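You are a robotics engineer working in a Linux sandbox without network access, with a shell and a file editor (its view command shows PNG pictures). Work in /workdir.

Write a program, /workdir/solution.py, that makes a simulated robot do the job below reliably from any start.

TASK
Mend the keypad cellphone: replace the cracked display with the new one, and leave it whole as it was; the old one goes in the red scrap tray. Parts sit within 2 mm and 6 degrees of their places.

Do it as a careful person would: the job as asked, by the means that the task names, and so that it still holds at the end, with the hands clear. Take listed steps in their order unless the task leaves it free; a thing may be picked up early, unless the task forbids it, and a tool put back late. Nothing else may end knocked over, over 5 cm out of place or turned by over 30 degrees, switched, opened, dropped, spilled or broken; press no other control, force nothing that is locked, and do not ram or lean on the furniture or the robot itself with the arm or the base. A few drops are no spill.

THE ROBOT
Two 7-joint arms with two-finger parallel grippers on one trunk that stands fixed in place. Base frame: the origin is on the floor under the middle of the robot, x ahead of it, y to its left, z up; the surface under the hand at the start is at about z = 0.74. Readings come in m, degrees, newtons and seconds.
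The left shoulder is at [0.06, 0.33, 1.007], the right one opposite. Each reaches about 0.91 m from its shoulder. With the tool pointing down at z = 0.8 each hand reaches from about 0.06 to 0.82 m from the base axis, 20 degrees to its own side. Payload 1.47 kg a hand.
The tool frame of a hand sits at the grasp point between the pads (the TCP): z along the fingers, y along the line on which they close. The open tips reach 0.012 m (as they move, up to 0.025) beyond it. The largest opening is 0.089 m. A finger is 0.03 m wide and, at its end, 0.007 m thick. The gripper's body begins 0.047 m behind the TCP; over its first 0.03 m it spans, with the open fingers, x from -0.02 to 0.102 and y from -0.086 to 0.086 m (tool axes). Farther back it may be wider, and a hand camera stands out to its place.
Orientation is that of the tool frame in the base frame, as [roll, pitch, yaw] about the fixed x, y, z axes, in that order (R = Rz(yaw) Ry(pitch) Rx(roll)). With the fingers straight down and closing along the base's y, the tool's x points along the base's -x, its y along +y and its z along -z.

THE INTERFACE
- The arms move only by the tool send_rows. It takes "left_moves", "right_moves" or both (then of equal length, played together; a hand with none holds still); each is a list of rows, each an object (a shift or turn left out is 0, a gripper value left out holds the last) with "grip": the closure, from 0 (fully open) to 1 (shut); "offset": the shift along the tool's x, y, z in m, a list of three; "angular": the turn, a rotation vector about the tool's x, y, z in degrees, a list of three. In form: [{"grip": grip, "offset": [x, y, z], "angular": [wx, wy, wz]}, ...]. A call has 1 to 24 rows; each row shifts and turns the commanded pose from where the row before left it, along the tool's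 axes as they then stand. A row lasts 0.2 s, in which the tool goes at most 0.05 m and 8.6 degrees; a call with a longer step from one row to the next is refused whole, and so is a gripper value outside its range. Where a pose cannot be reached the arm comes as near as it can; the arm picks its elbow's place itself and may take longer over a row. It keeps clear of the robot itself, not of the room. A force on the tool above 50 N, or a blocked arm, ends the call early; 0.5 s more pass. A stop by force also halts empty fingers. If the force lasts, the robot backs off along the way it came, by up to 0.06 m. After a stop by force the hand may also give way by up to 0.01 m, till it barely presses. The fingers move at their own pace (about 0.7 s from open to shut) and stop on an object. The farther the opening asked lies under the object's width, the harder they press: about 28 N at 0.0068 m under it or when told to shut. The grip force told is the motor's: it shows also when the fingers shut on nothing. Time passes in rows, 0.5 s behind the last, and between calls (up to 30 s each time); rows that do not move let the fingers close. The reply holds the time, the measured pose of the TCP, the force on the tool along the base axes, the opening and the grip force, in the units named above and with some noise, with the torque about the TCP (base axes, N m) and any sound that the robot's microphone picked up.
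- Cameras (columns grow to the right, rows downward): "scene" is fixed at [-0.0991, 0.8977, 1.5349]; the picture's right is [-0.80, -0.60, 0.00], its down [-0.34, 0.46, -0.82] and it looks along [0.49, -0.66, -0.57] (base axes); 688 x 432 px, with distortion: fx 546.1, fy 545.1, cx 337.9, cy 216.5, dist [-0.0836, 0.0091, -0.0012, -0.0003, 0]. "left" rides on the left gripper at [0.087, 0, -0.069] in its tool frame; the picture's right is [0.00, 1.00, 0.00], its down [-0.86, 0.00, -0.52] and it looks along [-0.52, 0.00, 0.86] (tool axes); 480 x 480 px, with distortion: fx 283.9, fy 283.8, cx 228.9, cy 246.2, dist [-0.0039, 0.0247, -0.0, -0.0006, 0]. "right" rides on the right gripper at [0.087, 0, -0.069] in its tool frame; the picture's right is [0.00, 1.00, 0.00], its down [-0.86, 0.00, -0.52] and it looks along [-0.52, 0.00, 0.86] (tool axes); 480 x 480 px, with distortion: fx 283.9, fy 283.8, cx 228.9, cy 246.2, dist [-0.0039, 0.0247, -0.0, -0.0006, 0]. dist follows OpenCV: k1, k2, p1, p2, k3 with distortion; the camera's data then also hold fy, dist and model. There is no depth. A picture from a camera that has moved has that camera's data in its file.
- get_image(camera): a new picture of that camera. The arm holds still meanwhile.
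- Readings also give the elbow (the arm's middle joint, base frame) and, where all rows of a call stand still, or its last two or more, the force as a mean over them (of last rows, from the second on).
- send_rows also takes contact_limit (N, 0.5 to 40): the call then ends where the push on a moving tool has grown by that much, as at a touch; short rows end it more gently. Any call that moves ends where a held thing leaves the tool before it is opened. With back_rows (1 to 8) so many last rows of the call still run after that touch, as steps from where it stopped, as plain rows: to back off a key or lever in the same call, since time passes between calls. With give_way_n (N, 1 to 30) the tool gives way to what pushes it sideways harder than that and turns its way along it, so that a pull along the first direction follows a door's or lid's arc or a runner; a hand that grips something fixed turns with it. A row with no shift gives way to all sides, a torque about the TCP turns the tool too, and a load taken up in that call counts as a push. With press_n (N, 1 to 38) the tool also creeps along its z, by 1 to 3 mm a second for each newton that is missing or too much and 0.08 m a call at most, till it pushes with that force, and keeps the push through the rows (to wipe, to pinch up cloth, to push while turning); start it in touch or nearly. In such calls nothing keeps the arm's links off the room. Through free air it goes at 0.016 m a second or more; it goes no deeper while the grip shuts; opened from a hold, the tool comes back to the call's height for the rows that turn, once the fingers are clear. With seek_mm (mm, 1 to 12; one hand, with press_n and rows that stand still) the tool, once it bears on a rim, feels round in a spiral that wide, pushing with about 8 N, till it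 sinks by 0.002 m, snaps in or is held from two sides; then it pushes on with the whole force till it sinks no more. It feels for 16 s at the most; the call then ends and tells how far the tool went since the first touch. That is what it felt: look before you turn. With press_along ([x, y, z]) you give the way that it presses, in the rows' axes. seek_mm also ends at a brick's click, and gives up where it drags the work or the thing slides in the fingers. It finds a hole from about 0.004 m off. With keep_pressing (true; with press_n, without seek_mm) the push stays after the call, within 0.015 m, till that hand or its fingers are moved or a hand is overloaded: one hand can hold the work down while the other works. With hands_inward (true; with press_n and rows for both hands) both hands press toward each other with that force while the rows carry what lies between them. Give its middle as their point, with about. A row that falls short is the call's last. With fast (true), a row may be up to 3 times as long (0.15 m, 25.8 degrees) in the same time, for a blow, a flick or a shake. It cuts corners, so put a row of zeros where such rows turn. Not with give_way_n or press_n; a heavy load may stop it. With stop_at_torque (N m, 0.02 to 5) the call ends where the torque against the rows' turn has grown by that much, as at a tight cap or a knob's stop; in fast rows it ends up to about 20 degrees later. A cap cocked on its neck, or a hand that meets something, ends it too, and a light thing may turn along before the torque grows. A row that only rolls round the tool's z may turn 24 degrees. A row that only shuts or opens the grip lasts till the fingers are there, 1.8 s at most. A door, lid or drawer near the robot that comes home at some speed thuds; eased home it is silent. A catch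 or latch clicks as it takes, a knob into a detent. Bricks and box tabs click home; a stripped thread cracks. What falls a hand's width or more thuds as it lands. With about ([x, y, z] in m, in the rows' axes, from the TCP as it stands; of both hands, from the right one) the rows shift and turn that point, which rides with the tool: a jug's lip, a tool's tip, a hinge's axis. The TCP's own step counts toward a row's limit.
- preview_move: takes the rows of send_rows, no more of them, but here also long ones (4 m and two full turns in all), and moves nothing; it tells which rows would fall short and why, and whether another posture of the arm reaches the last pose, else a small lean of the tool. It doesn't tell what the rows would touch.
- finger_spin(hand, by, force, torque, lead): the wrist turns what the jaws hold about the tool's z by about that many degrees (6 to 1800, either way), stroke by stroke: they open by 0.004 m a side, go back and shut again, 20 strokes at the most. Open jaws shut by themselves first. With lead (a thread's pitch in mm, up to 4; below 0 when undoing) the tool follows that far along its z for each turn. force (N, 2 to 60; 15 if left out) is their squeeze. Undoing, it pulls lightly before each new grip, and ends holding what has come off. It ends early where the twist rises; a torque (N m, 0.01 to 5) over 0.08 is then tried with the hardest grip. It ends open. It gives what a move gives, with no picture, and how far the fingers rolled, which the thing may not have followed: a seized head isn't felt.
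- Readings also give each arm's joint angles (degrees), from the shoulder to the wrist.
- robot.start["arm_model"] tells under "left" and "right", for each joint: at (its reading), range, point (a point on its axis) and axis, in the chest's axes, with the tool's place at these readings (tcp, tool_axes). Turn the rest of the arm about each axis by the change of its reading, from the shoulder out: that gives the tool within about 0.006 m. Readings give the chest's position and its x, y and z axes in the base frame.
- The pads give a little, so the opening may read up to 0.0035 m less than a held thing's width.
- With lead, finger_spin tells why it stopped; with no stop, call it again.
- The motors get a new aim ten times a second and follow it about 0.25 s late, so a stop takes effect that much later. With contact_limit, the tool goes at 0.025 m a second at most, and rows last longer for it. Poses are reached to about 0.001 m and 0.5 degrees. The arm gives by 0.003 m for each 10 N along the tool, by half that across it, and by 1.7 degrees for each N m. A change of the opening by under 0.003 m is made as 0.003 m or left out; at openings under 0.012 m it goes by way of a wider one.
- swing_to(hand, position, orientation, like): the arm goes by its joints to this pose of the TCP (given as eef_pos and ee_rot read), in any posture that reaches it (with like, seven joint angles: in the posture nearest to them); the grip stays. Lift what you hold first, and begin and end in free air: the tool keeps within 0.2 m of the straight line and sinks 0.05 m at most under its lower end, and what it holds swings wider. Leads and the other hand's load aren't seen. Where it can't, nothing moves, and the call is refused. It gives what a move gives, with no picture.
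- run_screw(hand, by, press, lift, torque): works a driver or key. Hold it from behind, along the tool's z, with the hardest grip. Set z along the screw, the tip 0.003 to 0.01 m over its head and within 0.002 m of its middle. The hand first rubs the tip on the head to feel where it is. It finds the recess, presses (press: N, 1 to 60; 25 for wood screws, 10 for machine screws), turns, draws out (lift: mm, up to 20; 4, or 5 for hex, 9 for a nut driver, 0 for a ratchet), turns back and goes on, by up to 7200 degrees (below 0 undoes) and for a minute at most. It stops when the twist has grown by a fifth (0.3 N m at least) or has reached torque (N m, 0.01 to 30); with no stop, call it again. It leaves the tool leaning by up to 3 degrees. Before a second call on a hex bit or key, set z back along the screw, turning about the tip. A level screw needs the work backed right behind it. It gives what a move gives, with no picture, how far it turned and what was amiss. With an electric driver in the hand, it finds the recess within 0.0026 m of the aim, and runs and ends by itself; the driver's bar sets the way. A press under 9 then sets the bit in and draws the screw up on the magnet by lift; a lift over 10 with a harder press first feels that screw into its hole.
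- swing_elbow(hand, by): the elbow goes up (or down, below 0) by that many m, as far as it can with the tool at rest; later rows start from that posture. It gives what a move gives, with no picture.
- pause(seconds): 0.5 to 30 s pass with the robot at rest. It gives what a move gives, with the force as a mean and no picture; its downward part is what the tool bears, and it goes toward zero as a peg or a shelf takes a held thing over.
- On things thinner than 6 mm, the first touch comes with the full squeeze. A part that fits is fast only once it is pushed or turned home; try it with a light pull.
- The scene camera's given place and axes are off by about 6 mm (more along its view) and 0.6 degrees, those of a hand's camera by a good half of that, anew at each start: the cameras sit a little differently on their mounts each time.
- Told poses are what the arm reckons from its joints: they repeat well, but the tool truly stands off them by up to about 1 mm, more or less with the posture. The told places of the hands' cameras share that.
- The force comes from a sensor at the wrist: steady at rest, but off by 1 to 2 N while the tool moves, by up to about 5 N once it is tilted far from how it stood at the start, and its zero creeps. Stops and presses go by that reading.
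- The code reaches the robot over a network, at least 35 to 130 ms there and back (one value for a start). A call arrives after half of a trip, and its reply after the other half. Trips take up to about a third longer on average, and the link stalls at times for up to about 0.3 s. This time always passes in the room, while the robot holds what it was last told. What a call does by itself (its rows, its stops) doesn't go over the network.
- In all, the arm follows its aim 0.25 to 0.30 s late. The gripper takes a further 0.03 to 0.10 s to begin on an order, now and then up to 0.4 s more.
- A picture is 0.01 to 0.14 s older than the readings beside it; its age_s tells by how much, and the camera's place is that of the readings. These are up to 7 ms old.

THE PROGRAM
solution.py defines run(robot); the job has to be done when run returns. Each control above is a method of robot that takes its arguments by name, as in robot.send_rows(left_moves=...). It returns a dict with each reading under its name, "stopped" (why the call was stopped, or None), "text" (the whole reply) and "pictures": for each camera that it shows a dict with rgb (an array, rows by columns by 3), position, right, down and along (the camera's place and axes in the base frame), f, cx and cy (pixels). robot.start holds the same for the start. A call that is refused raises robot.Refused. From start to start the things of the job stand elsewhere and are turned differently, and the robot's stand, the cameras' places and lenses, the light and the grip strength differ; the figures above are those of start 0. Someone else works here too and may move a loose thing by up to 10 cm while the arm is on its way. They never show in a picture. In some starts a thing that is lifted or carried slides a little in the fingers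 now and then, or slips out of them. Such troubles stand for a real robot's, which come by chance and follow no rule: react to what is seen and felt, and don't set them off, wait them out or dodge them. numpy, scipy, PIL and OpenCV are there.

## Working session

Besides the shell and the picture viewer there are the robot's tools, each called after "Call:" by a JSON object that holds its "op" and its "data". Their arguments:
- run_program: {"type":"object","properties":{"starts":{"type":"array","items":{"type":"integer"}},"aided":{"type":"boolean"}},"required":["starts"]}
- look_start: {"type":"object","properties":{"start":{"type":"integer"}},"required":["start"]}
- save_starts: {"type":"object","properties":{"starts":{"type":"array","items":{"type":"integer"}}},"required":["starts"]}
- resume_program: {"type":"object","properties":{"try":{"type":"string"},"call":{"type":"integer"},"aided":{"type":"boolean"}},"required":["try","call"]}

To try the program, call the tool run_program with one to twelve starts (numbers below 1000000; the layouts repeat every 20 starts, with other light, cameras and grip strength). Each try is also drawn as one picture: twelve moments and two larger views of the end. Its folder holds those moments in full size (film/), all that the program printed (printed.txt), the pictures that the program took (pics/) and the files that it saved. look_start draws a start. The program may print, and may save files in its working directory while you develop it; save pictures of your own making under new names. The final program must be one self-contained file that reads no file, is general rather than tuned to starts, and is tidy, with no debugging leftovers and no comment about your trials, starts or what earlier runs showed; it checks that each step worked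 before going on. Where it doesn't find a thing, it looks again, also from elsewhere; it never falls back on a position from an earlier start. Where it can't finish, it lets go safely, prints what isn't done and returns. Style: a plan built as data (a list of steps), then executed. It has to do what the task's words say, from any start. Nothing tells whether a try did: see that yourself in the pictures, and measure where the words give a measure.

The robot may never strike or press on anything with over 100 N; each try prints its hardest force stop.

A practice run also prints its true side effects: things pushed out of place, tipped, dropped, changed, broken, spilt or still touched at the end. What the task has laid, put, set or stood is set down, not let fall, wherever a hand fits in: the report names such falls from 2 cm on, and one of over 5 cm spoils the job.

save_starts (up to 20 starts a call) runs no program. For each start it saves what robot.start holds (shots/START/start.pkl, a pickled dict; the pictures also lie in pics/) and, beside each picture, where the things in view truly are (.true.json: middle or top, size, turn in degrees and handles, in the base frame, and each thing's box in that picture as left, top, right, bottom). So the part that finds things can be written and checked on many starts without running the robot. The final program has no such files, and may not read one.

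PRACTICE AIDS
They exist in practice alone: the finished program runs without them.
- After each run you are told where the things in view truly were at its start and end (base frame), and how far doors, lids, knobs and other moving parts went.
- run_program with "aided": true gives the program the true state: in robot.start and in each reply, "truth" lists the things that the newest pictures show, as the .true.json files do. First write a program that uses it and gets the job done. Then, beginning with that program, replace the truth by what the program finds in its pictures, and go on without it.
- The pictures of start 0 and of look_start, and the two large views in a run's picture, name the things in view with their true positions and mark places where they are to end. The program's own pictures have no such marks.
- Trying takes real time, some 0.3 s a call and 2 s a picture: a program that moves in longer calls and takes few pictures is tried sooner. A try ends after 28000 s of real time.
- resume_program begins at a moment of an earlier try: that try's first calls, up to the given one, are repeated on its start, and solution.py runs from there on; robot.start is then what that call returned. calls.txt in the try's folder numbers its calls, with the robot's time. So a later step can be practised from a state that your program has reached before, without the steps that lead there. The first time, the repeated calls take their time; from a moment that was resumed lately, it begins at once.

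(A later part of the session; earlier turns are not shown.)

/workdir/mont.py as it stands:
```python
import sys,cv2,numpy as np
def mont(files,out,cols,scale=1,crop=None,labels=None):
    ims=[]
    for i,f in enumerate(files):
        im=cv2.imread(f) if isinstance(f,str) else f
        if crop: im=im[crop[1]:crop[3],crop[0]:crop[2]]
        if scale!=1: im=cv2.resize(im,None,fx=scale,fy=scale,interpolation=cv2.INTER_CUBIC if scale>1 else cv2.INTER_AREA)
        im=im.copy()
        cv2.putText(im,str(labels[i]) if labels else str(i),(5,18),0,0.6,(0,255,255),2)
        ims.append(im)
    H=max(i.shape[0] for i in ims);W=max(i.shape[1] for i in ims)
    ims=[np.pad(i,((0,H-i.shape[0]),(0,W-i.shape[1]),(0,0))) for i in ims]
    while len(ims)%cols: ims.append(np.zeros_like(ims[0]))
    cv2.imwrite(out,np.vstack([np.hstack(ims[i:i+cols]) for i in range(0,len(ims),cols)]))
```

```bash
cd /workdir && wc -l main.py && sed -n 1,420p main.py
```

```text
913 main.py
"""Replace the cracked display of a keypad cellphone.

One hand does the work. Its camera is calibrated on the phone's keypad, and every part is found
by fitting a model of its edges to pictures. The place where each part sat in the phone is noted
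before it is taken out, and the parts go back to those places. PLAN, at the end, lists the steps.
"""
from dataclasses import dataclass

import cv2
import numpy as np
from scipy.ndimage import gaussian_filter1d
from scipy.optimize import least_squares
from scipy.spatial.transform import Rotation

MM = 0.001
DEG = np.pi / 180
UP = np.array([0.0, 0.0, 1.0])


class Setback(Exception):
    """A step did not work this time."""


# ---------------------------------------------------------------- poses (4 x 4 matrices)

def turn(vector):
    return cv2.Rodrigues(np.asarray(vector, float))[0]


def turn_vector(rotation):
    return Rotation.from_matrix(rotation).as_rotvec()


def frame(rotation, position=(0, 0, 0)):
    pose = np.eye(4)
    pose[:3, :3], pose[:3, 3] = rotation, position
    return pose


def level(x, y, z, yaw=0.0):
    return frame(turn(UP * yaw), [x, y, z])


def nudge(six):
    return frame(turn(six[3:]), six[:3])


def shifted(pose, by):
    return frame(pose[:3, :3], pose[:3, 3] + by)


def at_height(pose, z):
    return shifted(pose, UP * (z - pose[2, 3]))


def apply(pose, points):
    return points @ pose[:3, :3].T + pose[:3, 3]


def heading(pose):
    return np.arctan2(pose[1, 0], pose[0, 0])


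def tilt(pose):
    return np.arccos(min(abs(pose[2, 2]), 1.0))


def levelled(pose):
    return level(*pose[:3, 3], heading(pose))


def wrap(angle, period=2 * np.pi):
    return (angle + period / 2) % period - period / 2


def distance(a, b):
    """Between two poses, seen from above."""
    return np.linalg.norm(a[:2, 3] - b[:2, 3])


def agree(a, b, gap, angle):
    between = np.linalg.inv(a) @ b
    return abs(between[:3, 3]).max() < gap and np.linalg.norm(turn_vector(between[:3, :3])) < angle


# ---------------------------------------------------------------- the parts

BRIGHT = np.array([1.0, 1.0, 1.0]) / 3
WARM = np.array([0.5, 0.5, 0.0])
BLUE = np.array([-1.0, 0.0, 1.0])
RED = np.array([1.0, -1.0, 0.0])
ANY = np.zeros(3)
EDGE = np.dtype([("at", float, 3), ("out", float, 3), ("colour", float, 3), ("outline", bool)])


def box(x, y, length, width, colour, outline=False, corner=1.5, gap=2.0):
    """Points on the edges of a rectangle on a part's top (mm); colour is inside minus outside."""
    points = []
    for nx, ny in ((1, 0), (-1, 0), (0, 1), (0, -1)):
        span = max((width if nx else length) / 2 - corner, 0.5)
        for t in np.linspace(-span, span, int(2 * span / gap) + 2):
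            at = np.array([x + nx * length / 2 - ny * t, y + ny * width / 2 + nx * t, 0]) * MM
            points.append((at, (nx, ny, 0), colour, outline))
    return np.array(points, EDGE)


@dataclass(eq=False)
class Part:
    """A part's frame lies in the middle of its top, with x toward the phone's keypad end."""
    name: str
    length: float
    width: float
    height: float
    features: list              # groups of edge points, each of which has to be seen
    look_from: float            # where along x the camera stands for a close look
    grip_depth: float = 0.0     # of the fingertips under the top
    pitch: float = 0.0          # of the hand that holds it
    period: float = 2 * np.pi   # the turn after which it looks the same

    def __post_init__(self):
        self.edges = np.concatenate(self.features)
        self.group = np.concatenate([np.full(len(f), i) for i, f in enumerate(self.features)])


KEYS = np.concatenate([box(5.59 + 9.2 * i, 12.4 * j, 7.87, 11.36, WARM, corner=2.2, gap=4)
                       for i in range(5) for j in (-1, 0, 1) if i or not j])
TAB = box(18.35, 0, 3.0, 19.75, -BLUE, corner=1.0, gap=1.5)
BEZEL = box(0, 0, 40.1, 33.1, BRIGHT, outline=True)
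GLASS = box(-0.85, 0, 34.5, 28.5, -BRIGHT)

# A display lies between low ribs. With the hand pitched, a corner of each finger dips between them.
DISPLAY = dict(length=0.040, width=0.033, height=0.0036, look_from=0.01, grip_depth=0.0032,
               pitch=14 * DEG)
OLD = Part("cracked display", features=[TAB, BEZEL], **DISPLAY)
NEW = Part("new display", features=[TAB, np.concatenate([BEZEL, GLASS])], **DISPLAY)
COVER = Part("cover", 0.112, 0.047, 0.007, [KEYS, box(0, 0, 111.4, 46.7, BLUE, True, 10, 4)],
             look_from=0.055, grip_depth=0.0055)
RETAINER = Part("retainer", 0.046, 0.039, 0.0042,
                [box(0, 0, 46.1, 39.1, ANY, True, 2.5), box(0, 0, 37.0, 30.0, ANY)],
                look_from=0.025, grip_depth=0.0034, period=np.pi)
TRAY = Part("scrap tray", 0.095, 0.120, 0.024, [box(0, 0, 95, 120, RED, True, 9, 4)],
            look_from=0.0, pitch=OLD.pitch, period=np.pi)

TABLE_ABOUT = 0.74
# Heights over the table.
PAD, TRAY_FLOOR, SHELL, COVER_TOP, CARRY = 0.013, 0.004, 0.033, 0.040, 0.046
DISPLAY_X = -0.026              # the display's middle in the cover's frame


# ---------------------------------------------------------------- seeing

# How far a guessed pose may be off: x, y, z and the turns about them.
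LYING = (5 * MM, 5 * MM, 0.15 * MM, 0, 0, 5 * DEG)
ANYHOW = (5 * MM, 5 * MM, 5 * MM, 8 * DEG, 8 * DEG, 5 * DEG)
HELD = (2 * MM, 1 * MM, 0.1 * MM, 0.1 * DEG, 0.2 * DEG, 1 * DEG)
SLID = (5 * MM, 1 * MM, 4 * MM, 0.5 * DEG, 8 * DEG, 1 * DEG)
MATCH = 0.62                    # the share of a part's edges that a picture has to show
DOUBT = 0.12                    # by so much an unusual pose has to match better than the usual one


class View:
    """A picture and its camera; mount is the correction to the camera's told place."""

    def __init__(self, picture, mount=np.zeros(6)):
        self.rgb = np.asarray(picture["rgb"], np.float32)
        axes = np.column_stack([picture[k] for k in ("right", "down", "along")])
        self.told = frame(Rotation.from_matrix(axes).as_matrix(), picture["position"])
        self.focal = np.array([picture["f"], picture.get("fy", picture["f"])])
        self.centre = np.array([picture["cx"], picture["cy"]])
        self.distortion = np.asarray(picture.get("dist", np.zeros(5)), float)
        self.remount(mount)

    def remount(self, mount):
        self.pose = self.told @ nudge(mount)
        self.inverse = np.linalg.inv(self.pose)

    def project(self, points):
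        q = apply(self.inverse, points)
        x, y = (np.clip(q[..., i] / np.maximum(q[..., 2], MM), -1.5, 1.5) for i in (0, 1))
        k1, k2, p1, p2, k3 = self.distortion
        r2 = x * x + y * y
        k = 1 + r2 * (k1 + r2 * (k2 + r2 * k3))
        return self.centre + self.focal * np.stack(
            [x * k + 2 * p1 * x * y + p2 * (r2 + 2 * x * x),
             y * k + p1 * (r2 + 2 * y * y) + 2 * p2 * x * y], -1)

    def shows(self, pixels):
        return ((pixels > 2) & (pixels < np.array(self.rgb.shape[1::-1]) - 3)).all(-1)

    def sample(self, pixels):
        p = pixels.astype(np.float32)
        return cv2.remap(self.rgb, p[..., 0], p[..., 1], cv2.INTER_CUBIC,
                         borderMode=cv2.BORDER_REPLICATE)

    def rectify(self, plane, half_x, half_y, step=MM):
        """The picture laid on a plane (columns along its x, rows along its y), and what it covers."""
        x, y = np.meshgrid(*(np.arange(-round(h / step), round(h / step) + 1) * step
                             for h in (half_x, half_y)))
        pixels = self.project(apply(plane, np.stack([x, y, 0 * x], -1)))
        return self.sample(pixels), self.shows(pixels)


class Sighting:
    """The edges that a view shows within some pixels' reach of a part's, at a supposed pose."""

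    def __init__(self, view, part, pose, reach):
        self.view, self.edges = view, part.edges
        at, out = apply(pose, self.edges["at"]), self.edges["out"] @ pose[:3, :3].T
        pixel = view.project(at)
        along = view.project(at + 1e-4 * np.cross(pose[:3, 2], out)) - pixel
        along /= np.linalg.norm(along, axis=1, keepdims=True) + 1e-12
        across = along[:, ::-1] * [1, -1]
        across *= np.sign(np.sum(across * (view.project(at + 1e-4 * out) - pixel), 1))[:, None]

        steps = np.arange(-reach - 1.5, reach + 1.51, 0.25)
        line = pixel[:, None] + steps[None, :, None] * across[:, None]
        colour = sum(view.sample(line + k * along[:, None]) for k in (-1.2, 0, 1.2)) / 3
        slope = -4 * gaussian_filter1d(colour, 2.0, axis=1, order=1)
        response = np.where(self.edges["colour"].any(1)[:, None],
                            np.einsum("isc,ic->is", slope, self.edges["colour"]),
                            np.linalg.norm(slope, axis=2) / np.sqrt(3))
        left, middle, right, steps = response[:, :-2], response[:, 1:-1], response[:, 2:], steps[1:-1]
        peak = (middle >= left) & (middle > right) & (abs(steps) <= reach)
        merit = peak * np.sqrt(np.maximum(middle, 0)) * np.exp(-0.5 * (steps / reach) ** 2)
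        best = np.arange(len(at)), merit.argmax(1)
        a, b, c = left[best], middle[best], right[best]
        shift = steps[best[1]] + 0.125 * np.clip((a - c) / np.minimum(a - 2 * b + c, -1e-6), -1, 1)

        # Where the camera sees a part's side, the outline in the picture is not that of its top.
        to_camera = view.pose[:3, 3] - at
        facing = np.sum(out * to_camera, 1) / np.linalg.norm(to_camera, axis=1)
        self.expected = ~(self.edges["outline"] & (facing > 0.05))
        self.strength = b * (merit[best] > 0) * view.shows(pixel) * self.expected
        self.weight = np.clip(self.strength / 8, 0, 1)
        self.found, self.across = pixel + shift[:, None] * across, across

    def misfit(self, pose):
        pixel = self.view.project(apply(pose, self.edges["at"]))
        return np.sum((pixel - self.found) * self.across, 1)


def fit(views, part, guess, spread, reaches=(5, 3, 2, 1.2)):
    """A part's pose that fits the views, and the share of its edges that match there."""
    free = np.flatnonzero(spread)
    prior = 1 / np.asarray(spread, float)[free] ** 2
    change = np.zeros(6)
    for reach in reaches:
        sightings = [Sighting(v, part, guess @ nudge(change), reach) for v in views]
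        trust = np.concatenate([s.weight for s in sightings]) ** 2
        for _ in range(3):
            error, *beside = (np.concatenate([s.misfit(guess @ nudge(six)) for s in sightings])
                              for six in [change, *(change + 1e-5 * np.eye(6)[free])])
            slope = (np.array(beside) - error) / 1e-5
            weighted = slope * trust / (1 + (3 * error / reach) ** 2)
            change[free] -= np.linalg.solve(weighted @ slope.T + np.diag(prior),
                                            weighted @ error + prior * change[free])
    pose = guess @ nudge(change)
    matched = np.array([(abs(s.misfit(pose)) < 0.8) & (s.strength > 2.5) for s in sightings])
    expected = np.array([s.expected for s in sightings])
    shares = [matched[:, part.group == g].sum() / max(expected[:, part.group == g].sum(), 1)
              for g in range(len(part.features))]
    return pose, np.prod(shares) ** (1 / len(shares))


def rough_matches(view, part, centre, radius, yaws, count=3):
    """Level poses round a point, at its height, where the picture has edges like the part's."""
    margin = int(np.hypot(part.length, part.width) / 2 / MM) + 2
    size = 2 * int(radius / MM) + 1
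    half = (size // 2 + margin) * MM
    image, valid = view.rectify(level(*centre), half, half)
    image = cv2.GaussianBlur(image, (0, 0), 0.7)
    slopes = [cv2.Sobel(image, cv2.CV_32F, *d, scale=1 / 8) * valid[..., None] for d in ((1, 0), (0, 1))]
    edges, group = part.edges[::2], part.group[::2]
    colours, kinds = np.unique(edges["colour"], axis=0, return_inverse=True)
    fields = []
    for colour in colours:
        gx, gy = (s @ np.float32(colour if colour.any() else BRIGHT) for s in slopes)
        norm = np.hypot(gx, gy) + 1e-6
        fields.append((gx / norm, gy / norm, np.minimum(norm / 4, 1), colour.any()))
    weights = np.float32(1 / np.bincount(group)[group] / len(part.features))

    best, best_yaw = np.zeros((size, size), np.float32), np.zeros((size, size))
    for yaw in yaws:
        rotation, responses, score = turn(UP * yaw), {}, np.zeros_like(best)
        for edge, kind, weight in zip(edges, kinds.ravel(), weights):
            key = (kind, *edge["out"])
            if key not in responses:
                gx, gy, strength, signed = fields[kind]
                out = np.float32(rotation @ edge["out"])
                cosine = -(gx * out[0] + gy * out[1])
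                responses[key] = strength * np.clip(5 * (cosine if signed else abs(cosine)) - 4, 0, 1)
            x, y = np.round(rotation[:2] @ edge["at"] / MM).astype(int) + margin
            score += weight * responses[key][y:y + size, x:x + size]
        best_yaw[score > best] = yaw
        best = np.maximum(best, score)

    poses = []
    for _ in range(count):
        _, score, _, (x, y) = cv2.minMaxLoc(best)
        if score > 0.25:
            offset = np.array([x - size // 2, y - size // 2, 0]) * MM
            poses.append(level(*(centre + offset), best_yaw[y, x]))
        cv2.circle(best, (x, y), 6, 0, -1)
    return poses


def looks_cracked(view, pose):
    """Whether much of a display's glass shows fine, sharp detail."""
    image, _ = view.rectify(pose @ level(-0.00085, 0, 0), 0.014, 0.011, 0.5 * MM)
    grey = np.log(np.maximum(image.mean(2), 0) + 30)
    detail = cv2.GaussianBlur(grey, (0, 0), 1.2) - cv2.GaussianBlur(grey, (0, 0), 3.0)
    return np.mean(abs(detail) > 0.025) > 0.33


def looks_right(view, part, pose):
    """Tell apart things whose edges are alike."""
    if part in (OLD, NEW):
        return looks_cracked(view, pose) == (part is OLD)
    if part is RETAINER:
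        middle = box(0, 0, 41.5, 34.5, ANY)["at"]
        colour = np.log(np.maximum(view.sample(view.project(apply(pose, middle))[None])[0], 0) + 20)
        return np.mean(np.ptp(colour, axis=1) < 0.35) > 0.85
    return True


def fit_lying(views, part, guess, floors):
    """Fit a part as lying level on the nearest of these heights or, if clearly better, anyhow."""
    top = min((floor + part.height for floor in floors), key=lambda z: abs(z - guess[2, 3]))
    pose, share = fit(views, part, at_height(levelled(guess), top), LYING)
    if share < 1 - DOUBT and part is not TRAY:
        other, other_share = fit(views, part, guess, ANYHOW)
        if other_share - DOUBT > share:
            return other, other_share - DOUBT
    return pose, share


def search(view, part, near, radius, floors, turned=np.pi):
    """The poses, the best first, at which a view shows a part round a pose, turned so far at most."""
    step = 0.003 / max(part.length, part.width)
    steps = int(np.ceil(min(turned, part.period / 2) / step))
    yaws = heading(near) + step * np.arange(-steps, steps + 1)
    fits = [fit_lying([view], part, guess, floors) for floor in floors for guess in rough_matches(
        view, part, np.array([*near[:2, 3], floor + part.height]), radius, yaws)]
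    poses = []
    for pose, share in sorted(fits, key=lambda f: -f[1]):
        if (share >= MATCH and all(distance(pose, p) > 0.015 for p in poses)
                and looks_right(view, part, pose)):
            off = heading(pose) - heading(near)
            poses.append(pose @ level(0, 0, 0, wrap(off, part.period) - off))
    return poses


def calibrate(sightings, cover):
    """The camera's mount and the cover's pose, at its given height, that fit all sightings of it."""
    top = cover[2, 3]

    def misfit(u):
        for sighting in sightings:
            sighting.view.remount(u[:6])
        return np.concatenate([u[:3] / 0.003, u[3:6] / 0.006] + [
            s.misfit(level(u[6], u[7], top, u[8])) * s.weight for s in sightings])

    first = [0] * 6 + [*cover[:2, 3], heading(cover)]
    solved = least_squares(misfit, first, x_scale=MM, loss="soft_l1", f_scale=0.5)
    if np.median(abs(solved.fun)) > 0.5:
        raise Setback("the pictures of the phone don't agree")
    return solved.x[:6], level(solved.x[6], solved.x[7], top, solved.x[8])


def bare_spots(view, plane, half_x, half_y):
    """Points of the table round a level pose with a bare rectangle of this size about them."""
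    step, reach = 2 * MM, 0.3
    image, valid = view.rectify(plane, reach, reach, step)
    image = np.log(np.maximum(cv2.GaussianBlur(image, (0, 0), 0.8), 0) + 20)
    rough = np.hypot(*(cv2.Sobel(image, cv2.CV_32F, *d, scale=1 / 8) for d in ((1, 0), (0, 1)))).max(2)
    smooth = valid & (rough < 0.035)
    y, x = (np.indices(smooth.shape) * step - reach)
    off = image - np.median(image[smooth & (np.hypot(x, y) < 0.13)], 0)
    like_table = smooth & (abs(off.mean(2)) < 0.5) & (np.ptp(off, axis=2) < 0.1)
    _, patches = cv2.connectedComponents(like_table.astype(np.uint8), connectivity=4)
    table = patches == np.bincount(patches[like_table & (np.hypot(x, y) < 0.13)], minlength=1).argmax()
    table = cv2.medianBlur((table & like_table).astype(np.uint8), 3)
    window = np.ones((2 * int(half_y / step) + 1, 2 * int(half_x / step) + 1), np.uint8)
    free = cv2.erode(table, window, borderValue=0) > 0
    return apply(plane, np.column_stack([x[free], y[free], 0 * x[free]]))


# ---------------------------------------------------------------- the arm

FULL_OPENING = 0.0888
FINGER_HALF_WIDTH = 0.015
FINGERS_DOWN = frame(np.diag([1.0, -1.0, -1.0]))
WRIST_BEHIND_TCP, WRIST_REACH = 0.28, 0.70


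def finger_length(opening):
    """How far the fingertips reach beyond the TCP."""
    return np.interp(opening, [0, 0.0181, 0.0329, 0.0389, 0.0466, 0.0581, 0.0707, 0.0888],
                     [0.0248, 0.0254, 0.0248, 0.0243, 0.0234, 0.0214, 0.0186, 0.0124])


def grip_on(part):
    """The tool's pose in the frame of a part that it holds."""
    tips = level(0, 0, -part.grip_depth)
    if part.pitch:
        tips = (level(-0.007, 0, -part.grip_depth) @ frame(turn([0, -part.pitch, 0]))
                @ level(FINGER_HALF_WIDTH, 0, 0))
    return tips @ level(0, 0, finger_length(part.width)) @ FINGERS_DOWN


class Arm:
    """One arm: pose is where the tool is, aim where it was last told to be."""

    def __init__(self, robot, hand):
        self.robot, self.hand = robot, hand
        self.side = 1 if hand == "left" else -1
        self.shoulder = level(0.06, 0.33 * self.side, 1.007)
        self.mount = np.zeros(6)
        self.clicked = False
        self.note(robot.start)
```

```bash
cd /workdir && sed -n 420,1100p main.py
```

```text
        self.note(robot.start)
        self.aim = self.pose
        self.camera = np.linalg.inv(self.pose) @ View(robot.start["pictures"][hand]).told

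    def note(self, reply):
        rotation = Rotation.from_euler("xyz", reply[self.hand + "_ee_rot"], degrees=True)
        self.pose = frame(rotation.as_matrix(), reply[self.hand + "_eef_pos"])
        self.force = np.array(reply[self.hand + "_contact_force"], float)
        self.opening = reply[self.hand + "_grip_width"]
        self.stopped = reply.get("stopped")
        self.lost_hold = "left the tool" in reply.get("text", "")
        self.clicked |= "heard: snap" in reply.get("text", "")

    def send(self, rows, **options):
        self.note(self.robot.send_rows(**{self.hand + "_moves": rows}, **options))

    def jaws(self, opening):
        opening = min(opening, FULL_OPENING)
        if abs(opening - self.opening) > MM:
            self.send([{"grip": float(1 - opening / FULL_OPENING)}])

    def look(self):
        view = View(self.robot.get_image(camera=self.hand)["pictures"][self.hand], self.mount)
        self.pose = view.told @ np.linalg.inv(self.camera)
        return view

    def move(self, goal, step=0.03, rest=0, **options):
        """Go straight to a pose, then rest for some rows; False where the robot stopped early."""
        start = self.aim
        shift, spin = goal[:3, 3] - start[:3, 3], turn_vector(start[:3, :3].T @ goal[:3, :3])
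        n = int(np.ceil(max(1, np.linalg.norm(shift) / step, np.linalg.norm(spin) / (7 * DEG))))
        rows = [{"offset": (shift @ start[:3, :3] @ turn(spin * i / n) / n).tolist(),
                 "angular": (spin / n / DEG).tolist()} for i in range(n)]
        rows += [{"offset": [0, 0, 0]}] * rest
        for i in range(0, len(rows), 24):
            self.send(rows[i:i + 24], **options)
            if self.stopped:
                self.aim = self.pose
                if "contact_limit" in options and not self.lost_hold:
                    done = (self.pose[:3, 3] - start[:3, 3]) @ shift / (shift @ shift)
                    self.aim = shifted(start, done * shift)
                return False
        self.aim = goal
        return True

    def settle(self, goal, tolerance=0.4 * MM):
        """Work off what the joints' friction leaves of a move."""
        for _ in range(6):
            shift = goal[:3, 3] - self.pose[:3, 3]
            spin = turn_vector(self.pose[:3, :3].T @ goal[:3, :3])
            if max(abs(shift).max(), 0.03 * abs(spin).max()) < tolerance:
                return
            if not self.move(frame(self.aim[:3, :3] @ turn(0.6 * spin), self.aim[:3, 3] + 0.6 * shift)):
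                return
            self.aim = goal

    def feel_down(self, z):
        """Sink till something is touched (True), or to this height of the TCP."""
        if self.aim[2, 3] - z < 0.1 * MM:
            return False
        return not self.move(at_height(self.aim, z), MM, contact_limit=2.0) and not self.lost_hold

    def press(self, limit):
        """Push straight down, harder and harder till a catch clicks or the limit is met; ease off."""
        start, idle = self.aim, self.force.copy()
        # Under load the hand tends away from its shoulder, so the aim leads toward it.
        inward = (self.shoulder[:2, 3] - start[:2, 3]) / distance(self.shoulder, start)
        while not self.clicked and self.force[2] - idle[2] < limit and self.aim[2, 3] > start[2, 3] - 0.03:
            across = 0.0002 * self.force[:2] + 0.0007 * inward
            if not self.move(shifted(self.aim, [*across, -2 * MM]), MM):
                break
        self.move(frame(start[:3, :3], self.pose[:3, 3]), 3 * MM)

    def leaned_to_reach(self, tool):
        """The tool's pose, leaned outward about its fingertips where the arm is too short."""
        outward = np.append(tool[:2, 3] - self.shoulder[:2, 3], 0) / distance(tool, self.shoulder)
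        tips = level(*(tool @ level(0, 0, finger_length(0)))[:3, 3])
        for angle in np.arange(0, 36, 5) * DEG:
            leaned = tips @ frame(turn(angle * np.cross(outward, UP))) @ np.linalg.inv(tips) @ tool
            if distance(leaned @ level(0, 0, -WRIST_BEHIND_TCP), self.shoulder) < WRIST_REACH:
                break
        return leaned


# ---------------------------------------------------------------- the job

class Job:
    def __init__(self, robot):
        self.robot = robot
        self.arm, self.other = Arm(robot, "left"), Arm(robot, "right")
        self.table = TABLE_ABOUT
        self.phone = None       # the cover's pose on the whole phone
        self.far_side = 1       # the sign of the phone's y that points away from the robot
        self.untouched = set()  # the parts that still sit as they did
        self.where = {}         # part: its pose when last seen
        self.seat = {}          # part: its pose in the whole phone
        self.held = None        # the part in the hand
        self.grasp = None       # its pose in the tool's frame
        self.origin = None      # the tool's pose where it was picked up

    # ---- moving

    def go(self, goal, step=0.03, rest=0):
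        """A move through free air."""
        arm = self.arm
        arrived = arm.move(goal, step, rest)
        if arm.lost_hold and not self.held:
            arrived = arm.move(goal, step, rest)
        self.check_hold()
        if not arrived or not agree(arm.pose, goal, 6 * MM, 4 * DEG):
            arm.aim = arm.pose
            raise Setback(f"the hand didn't get where it should ({arm.stopped})")

    def check_hold(self):
        part = self.held
        if part and (self.arm.lost_hold or self.arm.opening < part.width - 4 * MM):
            self.held = None
            self.where[part] = levelled(self.arm.pose @ self.grasp)
            raise Setback(f"the {part.name} slipped out of the fingers")

    def travel(self, goal):
        """Up, across and down: a part is carried low, an empty hand passes over what stands about."""
        start = self.arm.aim
        if self.held:
            clear = self.carry_height()
        else:
            clear = self.table + (0.15 if distance(start, goal) > 0.1 else 0.075)
        height = max(clear, start[2, 3], goal[2, 3])
        if height > start[2, 3] + MM:
            self.go(at_height(start, height))
        if height > goal[2, 3] + MM:
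            self.go(at_height(goal, height))
        self.go(goal, 0.02 if self.held else 0.03, rest=2)

    def carry_height(self):
        part = self.arm.aim @ self.grasp
        droop = self.held.height + self.held.length / 2 * np.sin(tilt(part))
        return self.table + CARRY + droop + self.arm.aim[2, 3] - part[2, 3]

    def camera_over(self, pose, x, pitch, z):
        """The tool's pose at height z whose camera is over a point on the x axis of this pose."""
        spot = levelled(pose) @ level(x, 0, 0)
        tool = at_height(spot @ frame(turn([0, -pitch, 0])) @ FINGERS_DOWN, z)
        offset = (tool[:3, :3] @ self.arm.camera[:3, 3]) * [1, 1, 0]
        return self.arm.leaned_to_reach(shifted(tool, -offset))

    # ---- finding

    def floors(self, part):
        return [self.table + h for h in ((0,) if part is TRAY else (0, PAD, SHELL))]

    def over_phone(self, pose):
        x, y, _ = apply(np.linalg.inv(self.phone), pose[:3, 3])
        return abs(x) < COVER.length / 2 and abs(y) < COVER.width / 2

    def search(self, view, part, near, radius, turned=np.pi):
        """Leaves out what would lie inside the table or the phone."""
        return [pose for pose in search(view, part, near, radius, self.floors(part), turned)
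                if pose[2, 3] > self.table + (SHELL if self.over_phone(pose) else 0)]

    def close_look(self, part, guess):
        """The part's pose and a view from close above, where it lies at the guess or near it."""
        for _ in range(3):
            z = self.carry_height() if self.held else max(guess[2, 3] + 0.055, self.table + 0.08)
            self.travel(self.camera_over(guess, part.look_from, part.pitch, z))
            if not self.held:
                self.arm.jaws(part.width + 9 * MM)
            view = self.arm.look()
            poses = (self.search(view, part, guess, 0.015, 10 * DEG)
                     or self.search(view, part, guess, 0.11))
            if not poses:
                break
            pose = self.where[part] = poses[0]
            if agree(levelled(guess), levelled(pose), 0.012, 12 * DEG):
                return pose, view
            guess = pose
        return None

    def survey(self, part, near):
        """Look for a part from higher up, from several sides; yields each pose that seems to be it."""
        for x, y, yaw in ((0.09, 0, 0), (0.2, 0, 0), (0.09, -0.1, -25), (0.09, 0.08, 25), (-0.04, 0, 0),
                          (0.2, -0.12, 20), (-0.04, -0.12, -20)):
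            centre = level(*near[:3, 3], heading(self.phone)) @ level(x - 0.09, y * self.far_side, 0)
            self.travel(self.camera_over(centre @ level(0, 0, 0, yaw * DEG), 0.09, 0, self.table + 0.2))
            self.arm.jaws(FULL_OPENING)
            yield from self.search(self.arm.look(), part, level(*centre[:3, 3], heading(near)), 0.2)[:3]

    def locate(self, part):
        """The part's pose now, and a close view of it."""
        known = self.where.get(part)
        found = None if known is None else self.close_look(part, known)
        if found is None and not self.held:
            for guess in self.survey(part, self.phone if known is None else known):
                found = self.close_look(part, guess)
                if found:
                    break
        if found is None:
            raise Setback(f"the {part.name} isn't to be seen")
        return found

    def overview(self, x):
        """A picture of the table on the robot's side of the phone, from over this x of the phone."""
        self.arm.jaws(FULL_OPENING)
        station = self.phone @ level(x, -0.07 * self.far_side, 0)
        self.travel(self.camera_over(station, 0, 0, self.table + 0.27))
        return self.arm.look()

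    def parking_spot(self, part):
        """A pose for the part on bare table near the phone, on the robot's side of it."""
        plane = at_height(self.phone, self.table)
        for x, room in ((0.14, 0.035), (0.22, 0.035), (0.06, 0.025)):
            spots = bare_spots(self.overview(x), plane, part.length / 2 + room / 2, part.width / 2 + room)
            spots = spots[apply(np.linalg.inv(plane), spots)[:, 1] * self.far_side <= 0]
            spots = spots[np.linalg.norm(spots[:, :2] - self.arm.shoulder[:2, 3], axis=1) < WRIST_REACH - 0.02]
            if len(spots):
                wish = apply(plane, np.array([0.02, -0.1 * self.far_side, 0]))
                x, y, _ = spots[np.linalg.norm(spots - wish, axis=1).argmin()]
                return level(x, y, self.table + part.height, heading(plane))
        raise Setback(f"there is no room for the {part.name}")

    # ---- handling

    def pick(self, part, pose, view):
        """Take a part by its long sides and lift it."""
        arm = self.arm
        self.travel(shifted(self.upright(pose) @ grip_on(part), UP * (part.grip_depth + 6 * MM)))
        second = arm.look()
        pose = self.upright(fit_lying([view, second], part, pose, self.floors(part))[0])
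        if fit([second], part, pose, HELD)[1] < MATCH / 2:
            raise Setback(f"the {part.name} has been moved")
        if part in self.untouched and agree(pose, self.seat[part], 1.5 * MM, 1.5 * DEG):
            self.seat[part] = pose
        self.untouched.discard(part)
        grip = pose @ grip_on(part)
        self.go(shifted(grip, UP * (part.grip_depth + 2 * MM)), 0.01)
        arm.settle(arm.aim)
        if arm.feel_down(grip[2, 3]):
            if arm.pose[2, 3] > grip[2, 3] + 1.5 * MM:
                raise Setback(f"the fingers met something before they were round the {part.name}")
            grip = at_height(grip, max(grip[2, 3], arm.pose[2, 3] + 0.8 * MM))
            self.go(grip)
        arm.settle(grip)
        grasp, self.origin = np.linalg.inv(arm.pose) @ pose, arm.aim
        arm.jaws(part.width - 8 * MM)
        if abs(arm.opening - part.width) > 2.5 * MM:
            raise Setback(f"the fingers missed the {part.name}")
        self.held, self.grasp = part, grasp
        self.go(shifted(arm.aim, UP * 0.02), 2 * MM)
        self.go(at_height(arm.aim, self.carry_height()), 0.01)

    @staticmethod
    def upright(pose):
        return levelled(pose) if tilt(pose) < 3 * DEG else pose

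    def check_grasp(self, view):
        """See how the part lies in the fingers now."""
        part, expected = self.held, self.arm.pose @ self.grasp
        guesses = [expected @ level(x * MM, 0, z * MM) for x in (0, -4, 4, -8, 8) for z in (0, -3)]
        pose, share = max((fit([view], part, g, SLID) for g in guesses), key=lambda f: f[1])
        steady, steady_share = fit([view], part, expected, HELD)
        if max(share, steady_share) < MATCH * 0.7:
            raise Setback(f"the {part.name} doesn't lie in the fingers as it should")
        if steady_share >= share - DOUBT:
            pose = steady
        self.grasp = np.linalg.inv(self.arm.pose) @ pose

    def tool_for(self, pose):
        return pose @ np.linalg.inv(self.grasp)

    def release(self):
        part, self.held = self.held, None
        self.where[part] = levelled(self.arm.pose @ self.grasp)
        self.arm.jaws(part.width + 9 * MM)
        self.go(shifted(self.arm.aim, UP * 0.015), 5 * MM)

    def lower(self, tool, slack):
        """From carrying height, feel down to where the tool should meet the ground under its part."""
        self.go(shifted(tool, UP * slack), 0.01)
        touched = self.arm.feel_down(tool[2, 3] - 8 * MM)
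        self.check_hold()
        if not touched or self.arm.pose[2, 3] > tool[2, 3] + 0.015:
            raise Setback(f"the ground under the {self.held.name} isn't where it should be")

    def set_down(self, pose):
        tool = self.arm.leaned_to_reach(self.tool_for(pose))
        self.travel(at_height(tool, self.carry_height()))
        self.lower(tool, 0.022)
        self.release()

    def bring_to_seat(self, seat, tolerance):
        """Carry the held part to just over its seat and lower it till it touches."""
        arm = self.arm
        self.travel(at_height(self.tool_for(seat), self.carry_height()))
        self.check_grasp(arm.look())
        self.go(shifted(self.tool_for(seat), UP * 6 * MM), 0.01, rest=2)
        self.check_grasp(arm.look())
        tool = self.tool_for(seat)
        self.go(shifted(tool, UP * 3 * MM), 0.01)
        arm.settle(arm.aim, tolerance)
        touched = arm.feel_down(tool[2, 3] - 4 * MM)
        self.check_hold()
        if not touched:
            raise Setback(f"the {self.held.name} didn't meet its seat")
        return tool

    def recover(self):
        """Make the hand empty and free: a part that it holds goes back where it came from."""
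        arm = self.arm
        if self.held and arm.opening > self.held.width - 4 * MM:
            height = max(arm.aim[2, 3], self.carry_height())
            arm.move(at_height(arm.aim, height), 0.01)
            arm.move(at_height(self.origin, height), 0.02)
            arm.feel_down(self.origin[2, 3] - 0.015)
        if self.held:
            self.where[self.held] = levelled(arm.pose @ self.grasp)
            arm.jaws(self.held.width + 9 * MM)
            self.held = None
        elif arm.aim[2, 3] < self.table + 0.07:
            arm.jaws(min(arm.opening + 0.015, FULL_OPENING))
        goal = at_height(arm.aim, max(arm.aim[2, 3], self.table + 0.09))
        arm.move(goal, 0.01) or arm.move(goal, 0.01)

    # ---- the steps

    def make_room(self):
        other = self.other
        goal = level(0.25, 0.55 * other.side, other.aim[2, 3], heading(other.aim)) @ FINGERS_DOWN
        other.move(goal)
        if distance(other.pose, goal) > 0.03:
            other.aim = other.pose
            raise Setback("the other hand is in the way")

    def glimpse_phone(self):
        """The cover's rough pose, from the first pictures or else from stations over the table."""
        middle, floors = level(0.48, 0, 0), [self.table + SHELL]
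        if COVER not in self.where:
            for arm in (self.arm, self.other):
                for pose in search(View(self.robot.start["pictures"][arm.hand]), COVER, middle, 0.25, floors):
                    return levelled(pose)
        for x, y in ((0.45, -0.12), (0.45, 0.05), (0.45, -0.25), (0.55, -0.12), (0.35, -0.12), (0.45, 0.2)):
            self.travel(self.camera_over(level(x, y, 0, -90 * DEG), 0, 0, self.table + 0.31))
            for pose in search(self.arm.look(), COVER, level(x, y + 0.1, 0), 0.25, floors):
                return levelled(pose)
        raise Setback("the phone isn't to be seen")

    def measure_phone(self):
        """Find the phone, feel its height, and calibrate the hand's camera on its keypad."""
        arm = self.arm
        arm.mount = np.zeros(6)
        cover = self.where[COVER] = self.glimpse_phone()
        sightings = []
        for x, yaw, height in ((0, 0, 0.16), (0, -50, 0.07), (0, 40, 0.07), (0, 0, 0.045), (-0.035, 0, 0.055)):
            self.travel(cover @ level(x, 0, height, yaw * DEG) @ FINGERS_DOWN)
            view = arm.look()
            guesses = rough_matches(view, COVER, cover[:3, 3], 0.02, heading(cover) + np.arange(-3, 4) * 2 * DEG)
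            pose, share = max((fit([view], COVER, g, ANYHOW) for g in [cover, *guesses]), key=lambda f: f[1])
            if share > 0.85:
                sightings.append(Sighting(view, COVER, pose, 1.2))
                cover = levelled(pose)
        if len(sightings) < 4:
            raise Setback("the phone isn't seen well enough")
        _, cover = calibrate(sightings, cover)

        opening = 0.032         # the fingers then come down beside the window
        arm.jaws(opening)
        self.travel(cover @ level(DISPLAY_X, 0, finger_length(opening) + 0.015) @ FINGERS_DOWN)
        if not arm.feel_down(arm.aim[2, 3] - 0.03):
            raise Setback("the phone wasn't felt")
        top = arm.pose[2, 3] - finger_length(opening)
        self.go(shifted(arm.aim, UP * 0.02), 0.01)
        arm.mount, cover = calibrate(sightings, at_height(cover, top))
        self.table = top - COVER_TOP
        self.phone = cover
        for part, x in ((COVER, 0), (RETAINER, DISPLAY_X), (OLD, DISPLAY_X)):
            self.seat[part] = self.where[part] = cover @ level(x, 0, SHELL + part.height - COVER_TOP)
        self.untouched = set(self.seat)
        self.far_side = np.sign(cover[:2, 1] @ cover[:2, 3])

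    def take_stock(self, *parts):
        """See that these are there before the phone is taken apart."""
        for x in (0.22, 0.02):
            view = self.overview(x)
            for part in (p for p in parts if p not in self.where):
                for pose in self.search(view, part, self.phone @ level(x - 0.14, 0, 0), 0.25)[:1]:
                    self.where[part] = pose
        for part in (p for p in parts if p not in self.where):
            self.locate(part)

    def on_phone(self, pose):
        return pose[2, 3] > self.table + SHELL - 5 * MM and distance(pose, self.phone) < 0.09

    def take_off(self, part):
        """Pull a part off the phone and lay it on the table."""
        spot = self.parking_spot(part)
        pose, view = self.locate(part)
        if self.on_phone(pose):
            self.pick(part, pose, view)
            self.set_down(spot)
            if self.on_phone(self.locate(part)[0]):
                raise Setback(f"the {part.name} is still on the phone")

    def in_tray(self, part):
        tray, pose = self.locate(TRAY)[0], self.locate(part)[0]
        x, y, z = apply(np.linalg.inv(tray), pose[:3, 3])
        return abs(x) < TRAY.length / 2 - 0.015 and abs(y) < TRAY.width / 2 - 0.015 and z < -0.008

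    def scrap(self, part):
        pose, view = self.locate(part)
        if not self.on_phone(pose):
            if self.in_tray(part):
                return
            pose, view = self.locate(part)
        self.pick(part, pose, view)
        tray = self.locate(TRAY)[0]
        self.set_down(at_height(tray, self.table + TRAY_FLOOR + part.height))
        if not self.in_tray(part):
            raise Setback(f"the {part.name} isn't in the tray")

    def between_ribs(self, pose):
        seat = self.seat[OLD]
        return self.on_phone(pose) and agree(at_height(pose, seat[2, 3]), seat, 0.9 * MM, 1.4 * DEG)

    def lay_in(self, part):
        """Lay a display between the ribs of the phone."""
        pose, view = self.locate(part)
        if self.between_ribs(pose):
            return
        self.pick(part, pose, view)
        tool = self.bring_to_seat(self.seat[OLD], 0.25 * MM)
        self.arm.settle(at_height(tool, self.arm.pose[2, 3]), 0.25 * MM)
        if self.arm.pose[2, 3] > tool[2, 3] + 0.5 * MM:
            self.arm.feel_down(tool[2, 3] - MM)
        self.release()
        if not self.between_ribs(self.locate(part)[0]):
            raise Setback(f"the {part.name} doesn't lie between the ribs")

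    def snap_on(self, part):
        """Put a part on its seat and press it home: first in the grip, if need be then from above."""
        arm, seat = self.arm, self.seat[part]
        self.pick(part, *self.locate(part))
        arm.clicked = False
        self.bring_to_seat(seat, 0.4 * MM)
        arm.press(17)
        self.release()
        pose = self.locate(part)[0]
        if not arm.clicked and agree(pose, seat, 3 * MM, 5 * DEG):
            opening = 0.023
            arm.jaws(opening)
            self.travel(seat @ level(0, 0, finger_length(opening) + 5 * MM) @ FINGERS_DOWN)
            arm.settle(arm.aim)
            arm.feel_down(arm.aim[2, 3] - 0.01)
            arm.press(40)
            self.go(shifted(arm.aim, UP * 0.015), 5 * MM)
            pose = self.locate(part)[0]
        if not arm.clicked and part is RETAINER:
            self.take_off(RETAINER)
            self.lay_in(NEW)
        if not arm.clicked or not agree(pose, seat, 1.8 * MM, 3 * DEG):
            raise Setback(f"the {part.name} hasn't snapped home")

    def withdraw(self):
        self.go(at_height(self.arm.aim, max(self.arm.aim[2, 3], self.table + 0.2)))
        self.arm.jaws(FULL_OPENING)


PLAN = [
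    ("move the other hand aside", Job.make_room, ()),
    ("measure the phone", Job.measure_phone, ()),
    ("find the new display and the scrap tray", Job.take_stock, (NEW, TRAY)),
    ("take off the cover", Job.take_off, (COVER,)),
    ("take off the retainer", Job.take_off, (RETAINER,)),
    ("put the cracked display in the scrap tray", Job.scrap, (OLD,)),
    ("lay in the new display", Job.lay_in, (NEW,)),
    ("snap on the retainer", Job.snap_on, (RETAINER,)),
    ("snap on the cover", Job.snap_on, (COVER,)),
    ("take the hand away", Job.withdraw, ()),
]
ATTEMPTS = 7


def run(robot):
    job = Job(robot)
    for number, (name, action, arguments) in enumerate(PLAN):
        for _ in range(ATTEMPTS):
            try:
                action(job, *arguments)
                break
            except (Setback, robot.Refused) as trouble:
                print(f"{name}: {trouble}")
                job.recover()
        else:
            print("Not done: " + "; ".join(step[0] for step in PLAN[number:]))
            return
    print("The phone is mended.")
```

```bash
cd /workdir && cat devhook.py mk.sh lg.sh vv.py; ls runs | tail -20
```

```text
# ======== development hooks (not part of the final program)
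import pickle, time as _time, traceback
np.set_printoptions(precision=2,suppress=True,linewidth=200)
LOG=open('log.txt','w'); _J={}
def log(*a):
    LOG.write(' '.join(str(x) for x in a)+'\n'); LOG.flush()
_print=print
def print(*a):
    log('PRINT',*a); _print(*a)
def rel(A,B):
    D=np.linalg.inv(A)@B; return np.concatenate([D[:3,3]*1000,turn_vector(D[:3,:3])/DEG])
def ps(T): return None if T is None else '%s y%.2f t%.1f'%(T[:3,3]*1000,heading(T)/DEG,tilt(T)/DEG)
def _wrap(cls,name,after):
    f=getattr(cls,name)
    def g(self,*a,**k):
        r=f(self,*a,**k); after(self,r,*a,**k); return r
    setattr(cls,name,g)
def _note(self,r,reply):
    _J['n']=_J.get('n',-2)+1; _J['t']=reply.get('time')
    ex=[l[:110] for l in reply.get('text','').split('\n') if l and not l.startswith(('left','right','chest','time','stops so')) and 'as much as' not in l]
    if ex and _J['n']>0: log('    [%d] t%s'%(_J['n'],_J['t']),ex,'w',self.opening,'F',self.force)
_wrap(Arm,'note',_note)
def _look(self):
    g=self.robot.get_image(camera=self.hand); p=g['pictures'][self.hand]; _J['n']+=1
    view=View(p,self.mount); self.pose=view.told@np.linalg.inv(self.camera)
    d=dict(p); d['mount']=self.mount; d['truth']=g.get('truth'); d['pose']=self.pose; d['w']=self.opening
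    pickle.dump(d,open('v%03d.pkl'%_J['n'],'wb')); view.n=_J['n']
    return view
Arm.look=_look
_fit=fit; _last=[]; _two=[]
def fit(views,part,guess,spread,*a):
    r=_fit(views,part,guess,spread,*a); _last.append(r[1]); return r
_fl=fit_lying
def fit_lying(views,part,guess,floors):
    n=len(_last); r=_fl(views,part,guess,floors); _two.append(r[1])
    if len(views)==2: log('   two-view',part.name,ps(r[0]),'q',np.array(_last[n:]),'d',rel(guess,r[0])[:3],'second q %.2f'%_fit(views[1:],part,r[0],HELD)[1])
    return r
_se=search
def search(view,part,*a):
    _two.clear(); R=_se(view,part,*a); r=R[0] if R else None; j=_J['job']
    log('   see v%s'%getattr(view,'n','-'),part.name,ps(r),len(R),np.array(sorted(_two)[::-1][:4]),
        ('seat '+str(rel(j.seat.get(part,j.seat.get(OLD)),r)[[0,1,2,5]])) if r is not None and part is not TRAY and j.seat and j.on_phone(r) else ''); return R
_cg=Job.check_grasp
def _check_grasp(self,view):
    g=self.grasp; _last.clear()
    try: _cg(self,view)
    finally: log('   grasp v%s'%view.n,rel(g,self.grasp),'q slid %.2f held %.2f'%(max(_last[:-1]),_last[-1]),'w',self.arm.opening)
Job.check_grasp=_check_grasp
_wrap(Arm,'feel_down',lambda s,r,z:log('   feel',r,'z %.1f to %.1f'%(s.pose[2,3]*1000,z*1000),s.force))
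_wrap(Job,'bring_to_seat',lambda s,r,seat,tol:log('   at seat',rel(seat,s.arm.pose@s.grasp),s.arm.force))
_cal=calibrate
def calibrate(*a):
    m,c=_cal(*a); log('   phone',ps(c),'mount',m[:3]*1000,m[3:]/DEG); return m,c
_wrap(Job,'parking_spot',lambda s,r,p:log('   spot',rel(s.phone,r)[:2]))
_mv=Arm.move; _pr=Arm.press
def _press(self,limit):
    fs=[]
    def mv(*a,**k):
        r=_mv(self,*a,**k); fs.append('%.0f/%.0f/%.0f@%.1f'%(*self.force,self.pose[2,3]*1000%100)); return r
    self.move=mv; _pr(self,limit); del self.move; log('   press',limit,self.clicked,' '.join(fs[-5:]),'w',self.opening)
Arm.press=_press
_jw=Arm.jaws
def _jaws(self,o):
    _jw(self,o)
    if self.opening>o+0.003 and o<0.08: log('   gripped',self.opening,ps(self.pose),self.force)
Arm.jaws=_jaws
_wrap(Job,'__init__',lambda s,r,robot:_J.update(job=s))
def _step(name,action):
    def g(job,*a):
        log('STEP',name,'call',_J['n'],'t',_J['t'],'cpu %.0f'%_time.process_time()); action(job,*a)
    return g
PLAN=[(n,_step(n,a),x) for n,a,x in PLAN]
#!/bin/bash
cat main.py devhook.py > solution.py
#!/bin/bash
# lg.sh N [pattern]: condensed logs of the last N runs
for d in $(ls -d runs/* | tail -$1); do echo "=== $d"; grep -E "${2:-PRINT|stopped|thud|Error}" $d/log.txt | cut -c1-${3:-170}; done
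import sys,pickle,numpy as np,cv2
from mont import mont
def crops(run,ns,out='my/m.png',cols=5,scale=2.0,crop=(140,130,330,380)):
    ims=[pickle.load(open(f'runs/{run}/v{n:03d}.pkl','rb'))['rgb'][:,:,::-1] for n in ns]
    mont(ims,out,cols,scale,crop,labels=ns)
if __name__=='__main__':
    full=sys.argv[1]=='full'
    a=sys.argv[2:] if full else sys.argv[1:]
    if full: crops(a[0],[int(x) for x in a[1:]],cols=4,scale=1,crop=None)
    else: crops(a[0],[int(x) for x in a[1:]],crop=(135,90,325,370))
009_start0
010_start0
011_start0
012_start0
013_start0
014_start1
014_start2
014_start3
014_start4
014_start5
014_start6
015_start1
016_start1
017_start1
018_start0
019_start0
020_start0
020_start1
020_start3
020_start4
```

```bash
cd /workdir && grep -nE "STEP|PRINT|scrap tray|stopped" runs/020_start4/log.txt | cut -c1-170 | head -60; grep -nE "PRINT|scrap tray" runs/020_start1/log.txt | cut -c1-170
```

```text
1:STEP move the other hand aside call 0 t 0.0 cpu 0
2:STEP measure the phone call 1 t 3.6 cpu 0
7:STEP find the new display and the scrap tray call 21 t 34.6 cpu 4
9:   see v25 scrap tray [ 514.01 -149.57  763.66] y-89.60 t0.0 1 [1.   0.71 0.65] 
10:STEP take off the cover call 27 t 47.5 cpu 9
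19:STEP take off the retainer call 49 t 79.2 cpu 10
28:STEP put the cracked display in the scrap tray call 74 t 116.2 cpu 10
33:   see v96 scrap tray None 0 [0.6  0.36 0.25] 
34:   see v96 scrap tray None 0 [0.6  0.36 0.25] 
35:PRINT put the cracked display in the scrap tray: the scrap tray isn't to be seen
37:STEP put the cracked display in the scrap tray call 101 t 150.0 cpu 11
42:   see v116 scrap tray None 0 [0.5  0.41 0.14] 
43:   see v116 scrap tray None 0 [0.5  0.41 0.14] 
44:PRINT put the cracked display in the scrap tray: the scrap tray isn't to be seen
46:STEP put the cracked display in the scrap tray call 121 t 176.2 cpu 12
51:   see v138 scrap tray None 0 [0.4  0.33 0.27] 
52:   see v138 scrap tray None 0 [0.4  0.33 0.27] 
53:PRINT put the cracked display in the scrap tray: the scrap tray isn't to be seen
55:STEP put the cracked display in the scrap tray call 143 t 203.5 cpu 12
60:   see v156 scrap tray None 0 [0.5  0.35 0.28] 
61:   see v156 scrap tray None 0 [0.5  0.35 0.28] 
62:PRINT put the cracked display in the scrap tray: the scrap tray isn't to be seen
64:STEP put the cracked display in the scrap tray call 161 t 227.6 cpu 13
69:   see v183 scrap tray None 0 [0.49 0.36 0.27] 
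70:   see v183 scrap tray None 0 [0.49 0.36 0.27] 
71:PRINT put the cracked display in the scrap tray: the scrap tray isn't to be seen
73:STEP put the cracked display in the scrap tray call 188 t 259.1 cpu 14
78:   see v207 scrap tray None 0 [0.44 0.4  0.26] 
79:   see v207 scrap tray None 0 [0.44 0.4  0.26] 
80:PRINT put the cracked display in the scrap tray: the scrap tray isn't to be seen
82:STEP put the cracked display in the scrap tray call 212 t 288.0 cpu 14
87:   see v233 scrap tray None 0 [0.53 0.34 0.27] 
88:   see v233 scrap tray None 0 [0.53 0.34 0.27] 
89:PRINT put the cracked display in the scrap tray: the scrap tray isn't to be seen
91:PRINT Not done: put the cracked display in the scrap tray; lay in the new display; snap on the retainer; snap on the cover; take the hand away
7:STEP find the new display and the scrap tray call 21 t 34.7 cpu 4
9:   see v25 scrap tray [ 562.67 -200.7   763.64] y-89.97 t0.0 1 [1.   0.67 0.56] 
29:STEP put the cracked display in the scrap tray call 74 t 118.9 cpu 14
34:   see v93 scrap tray None 0 [0.48 0.35 0.25] 
35:   see v93 scrap tray None 0 [0.48 0.35 0.25] 
36:PRINT put the cracked display in the scrap tray: the scrap tray isn't to be seen
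38:STEP put the cracked display in the scrap tray call 98 t 149.5 cpu 15
43:   see v118 scrap tray [ 563.3  -200.35  763.35] y-89.97 t0.0 1 [0.67 0.38 0.26] 
45:   see v127 scrap tray [ 563.24 -200.26  763.39] y-89.96 t0.0 1 [0.66 0.38 0.28] 
86:PRINT The phone is mended.
```

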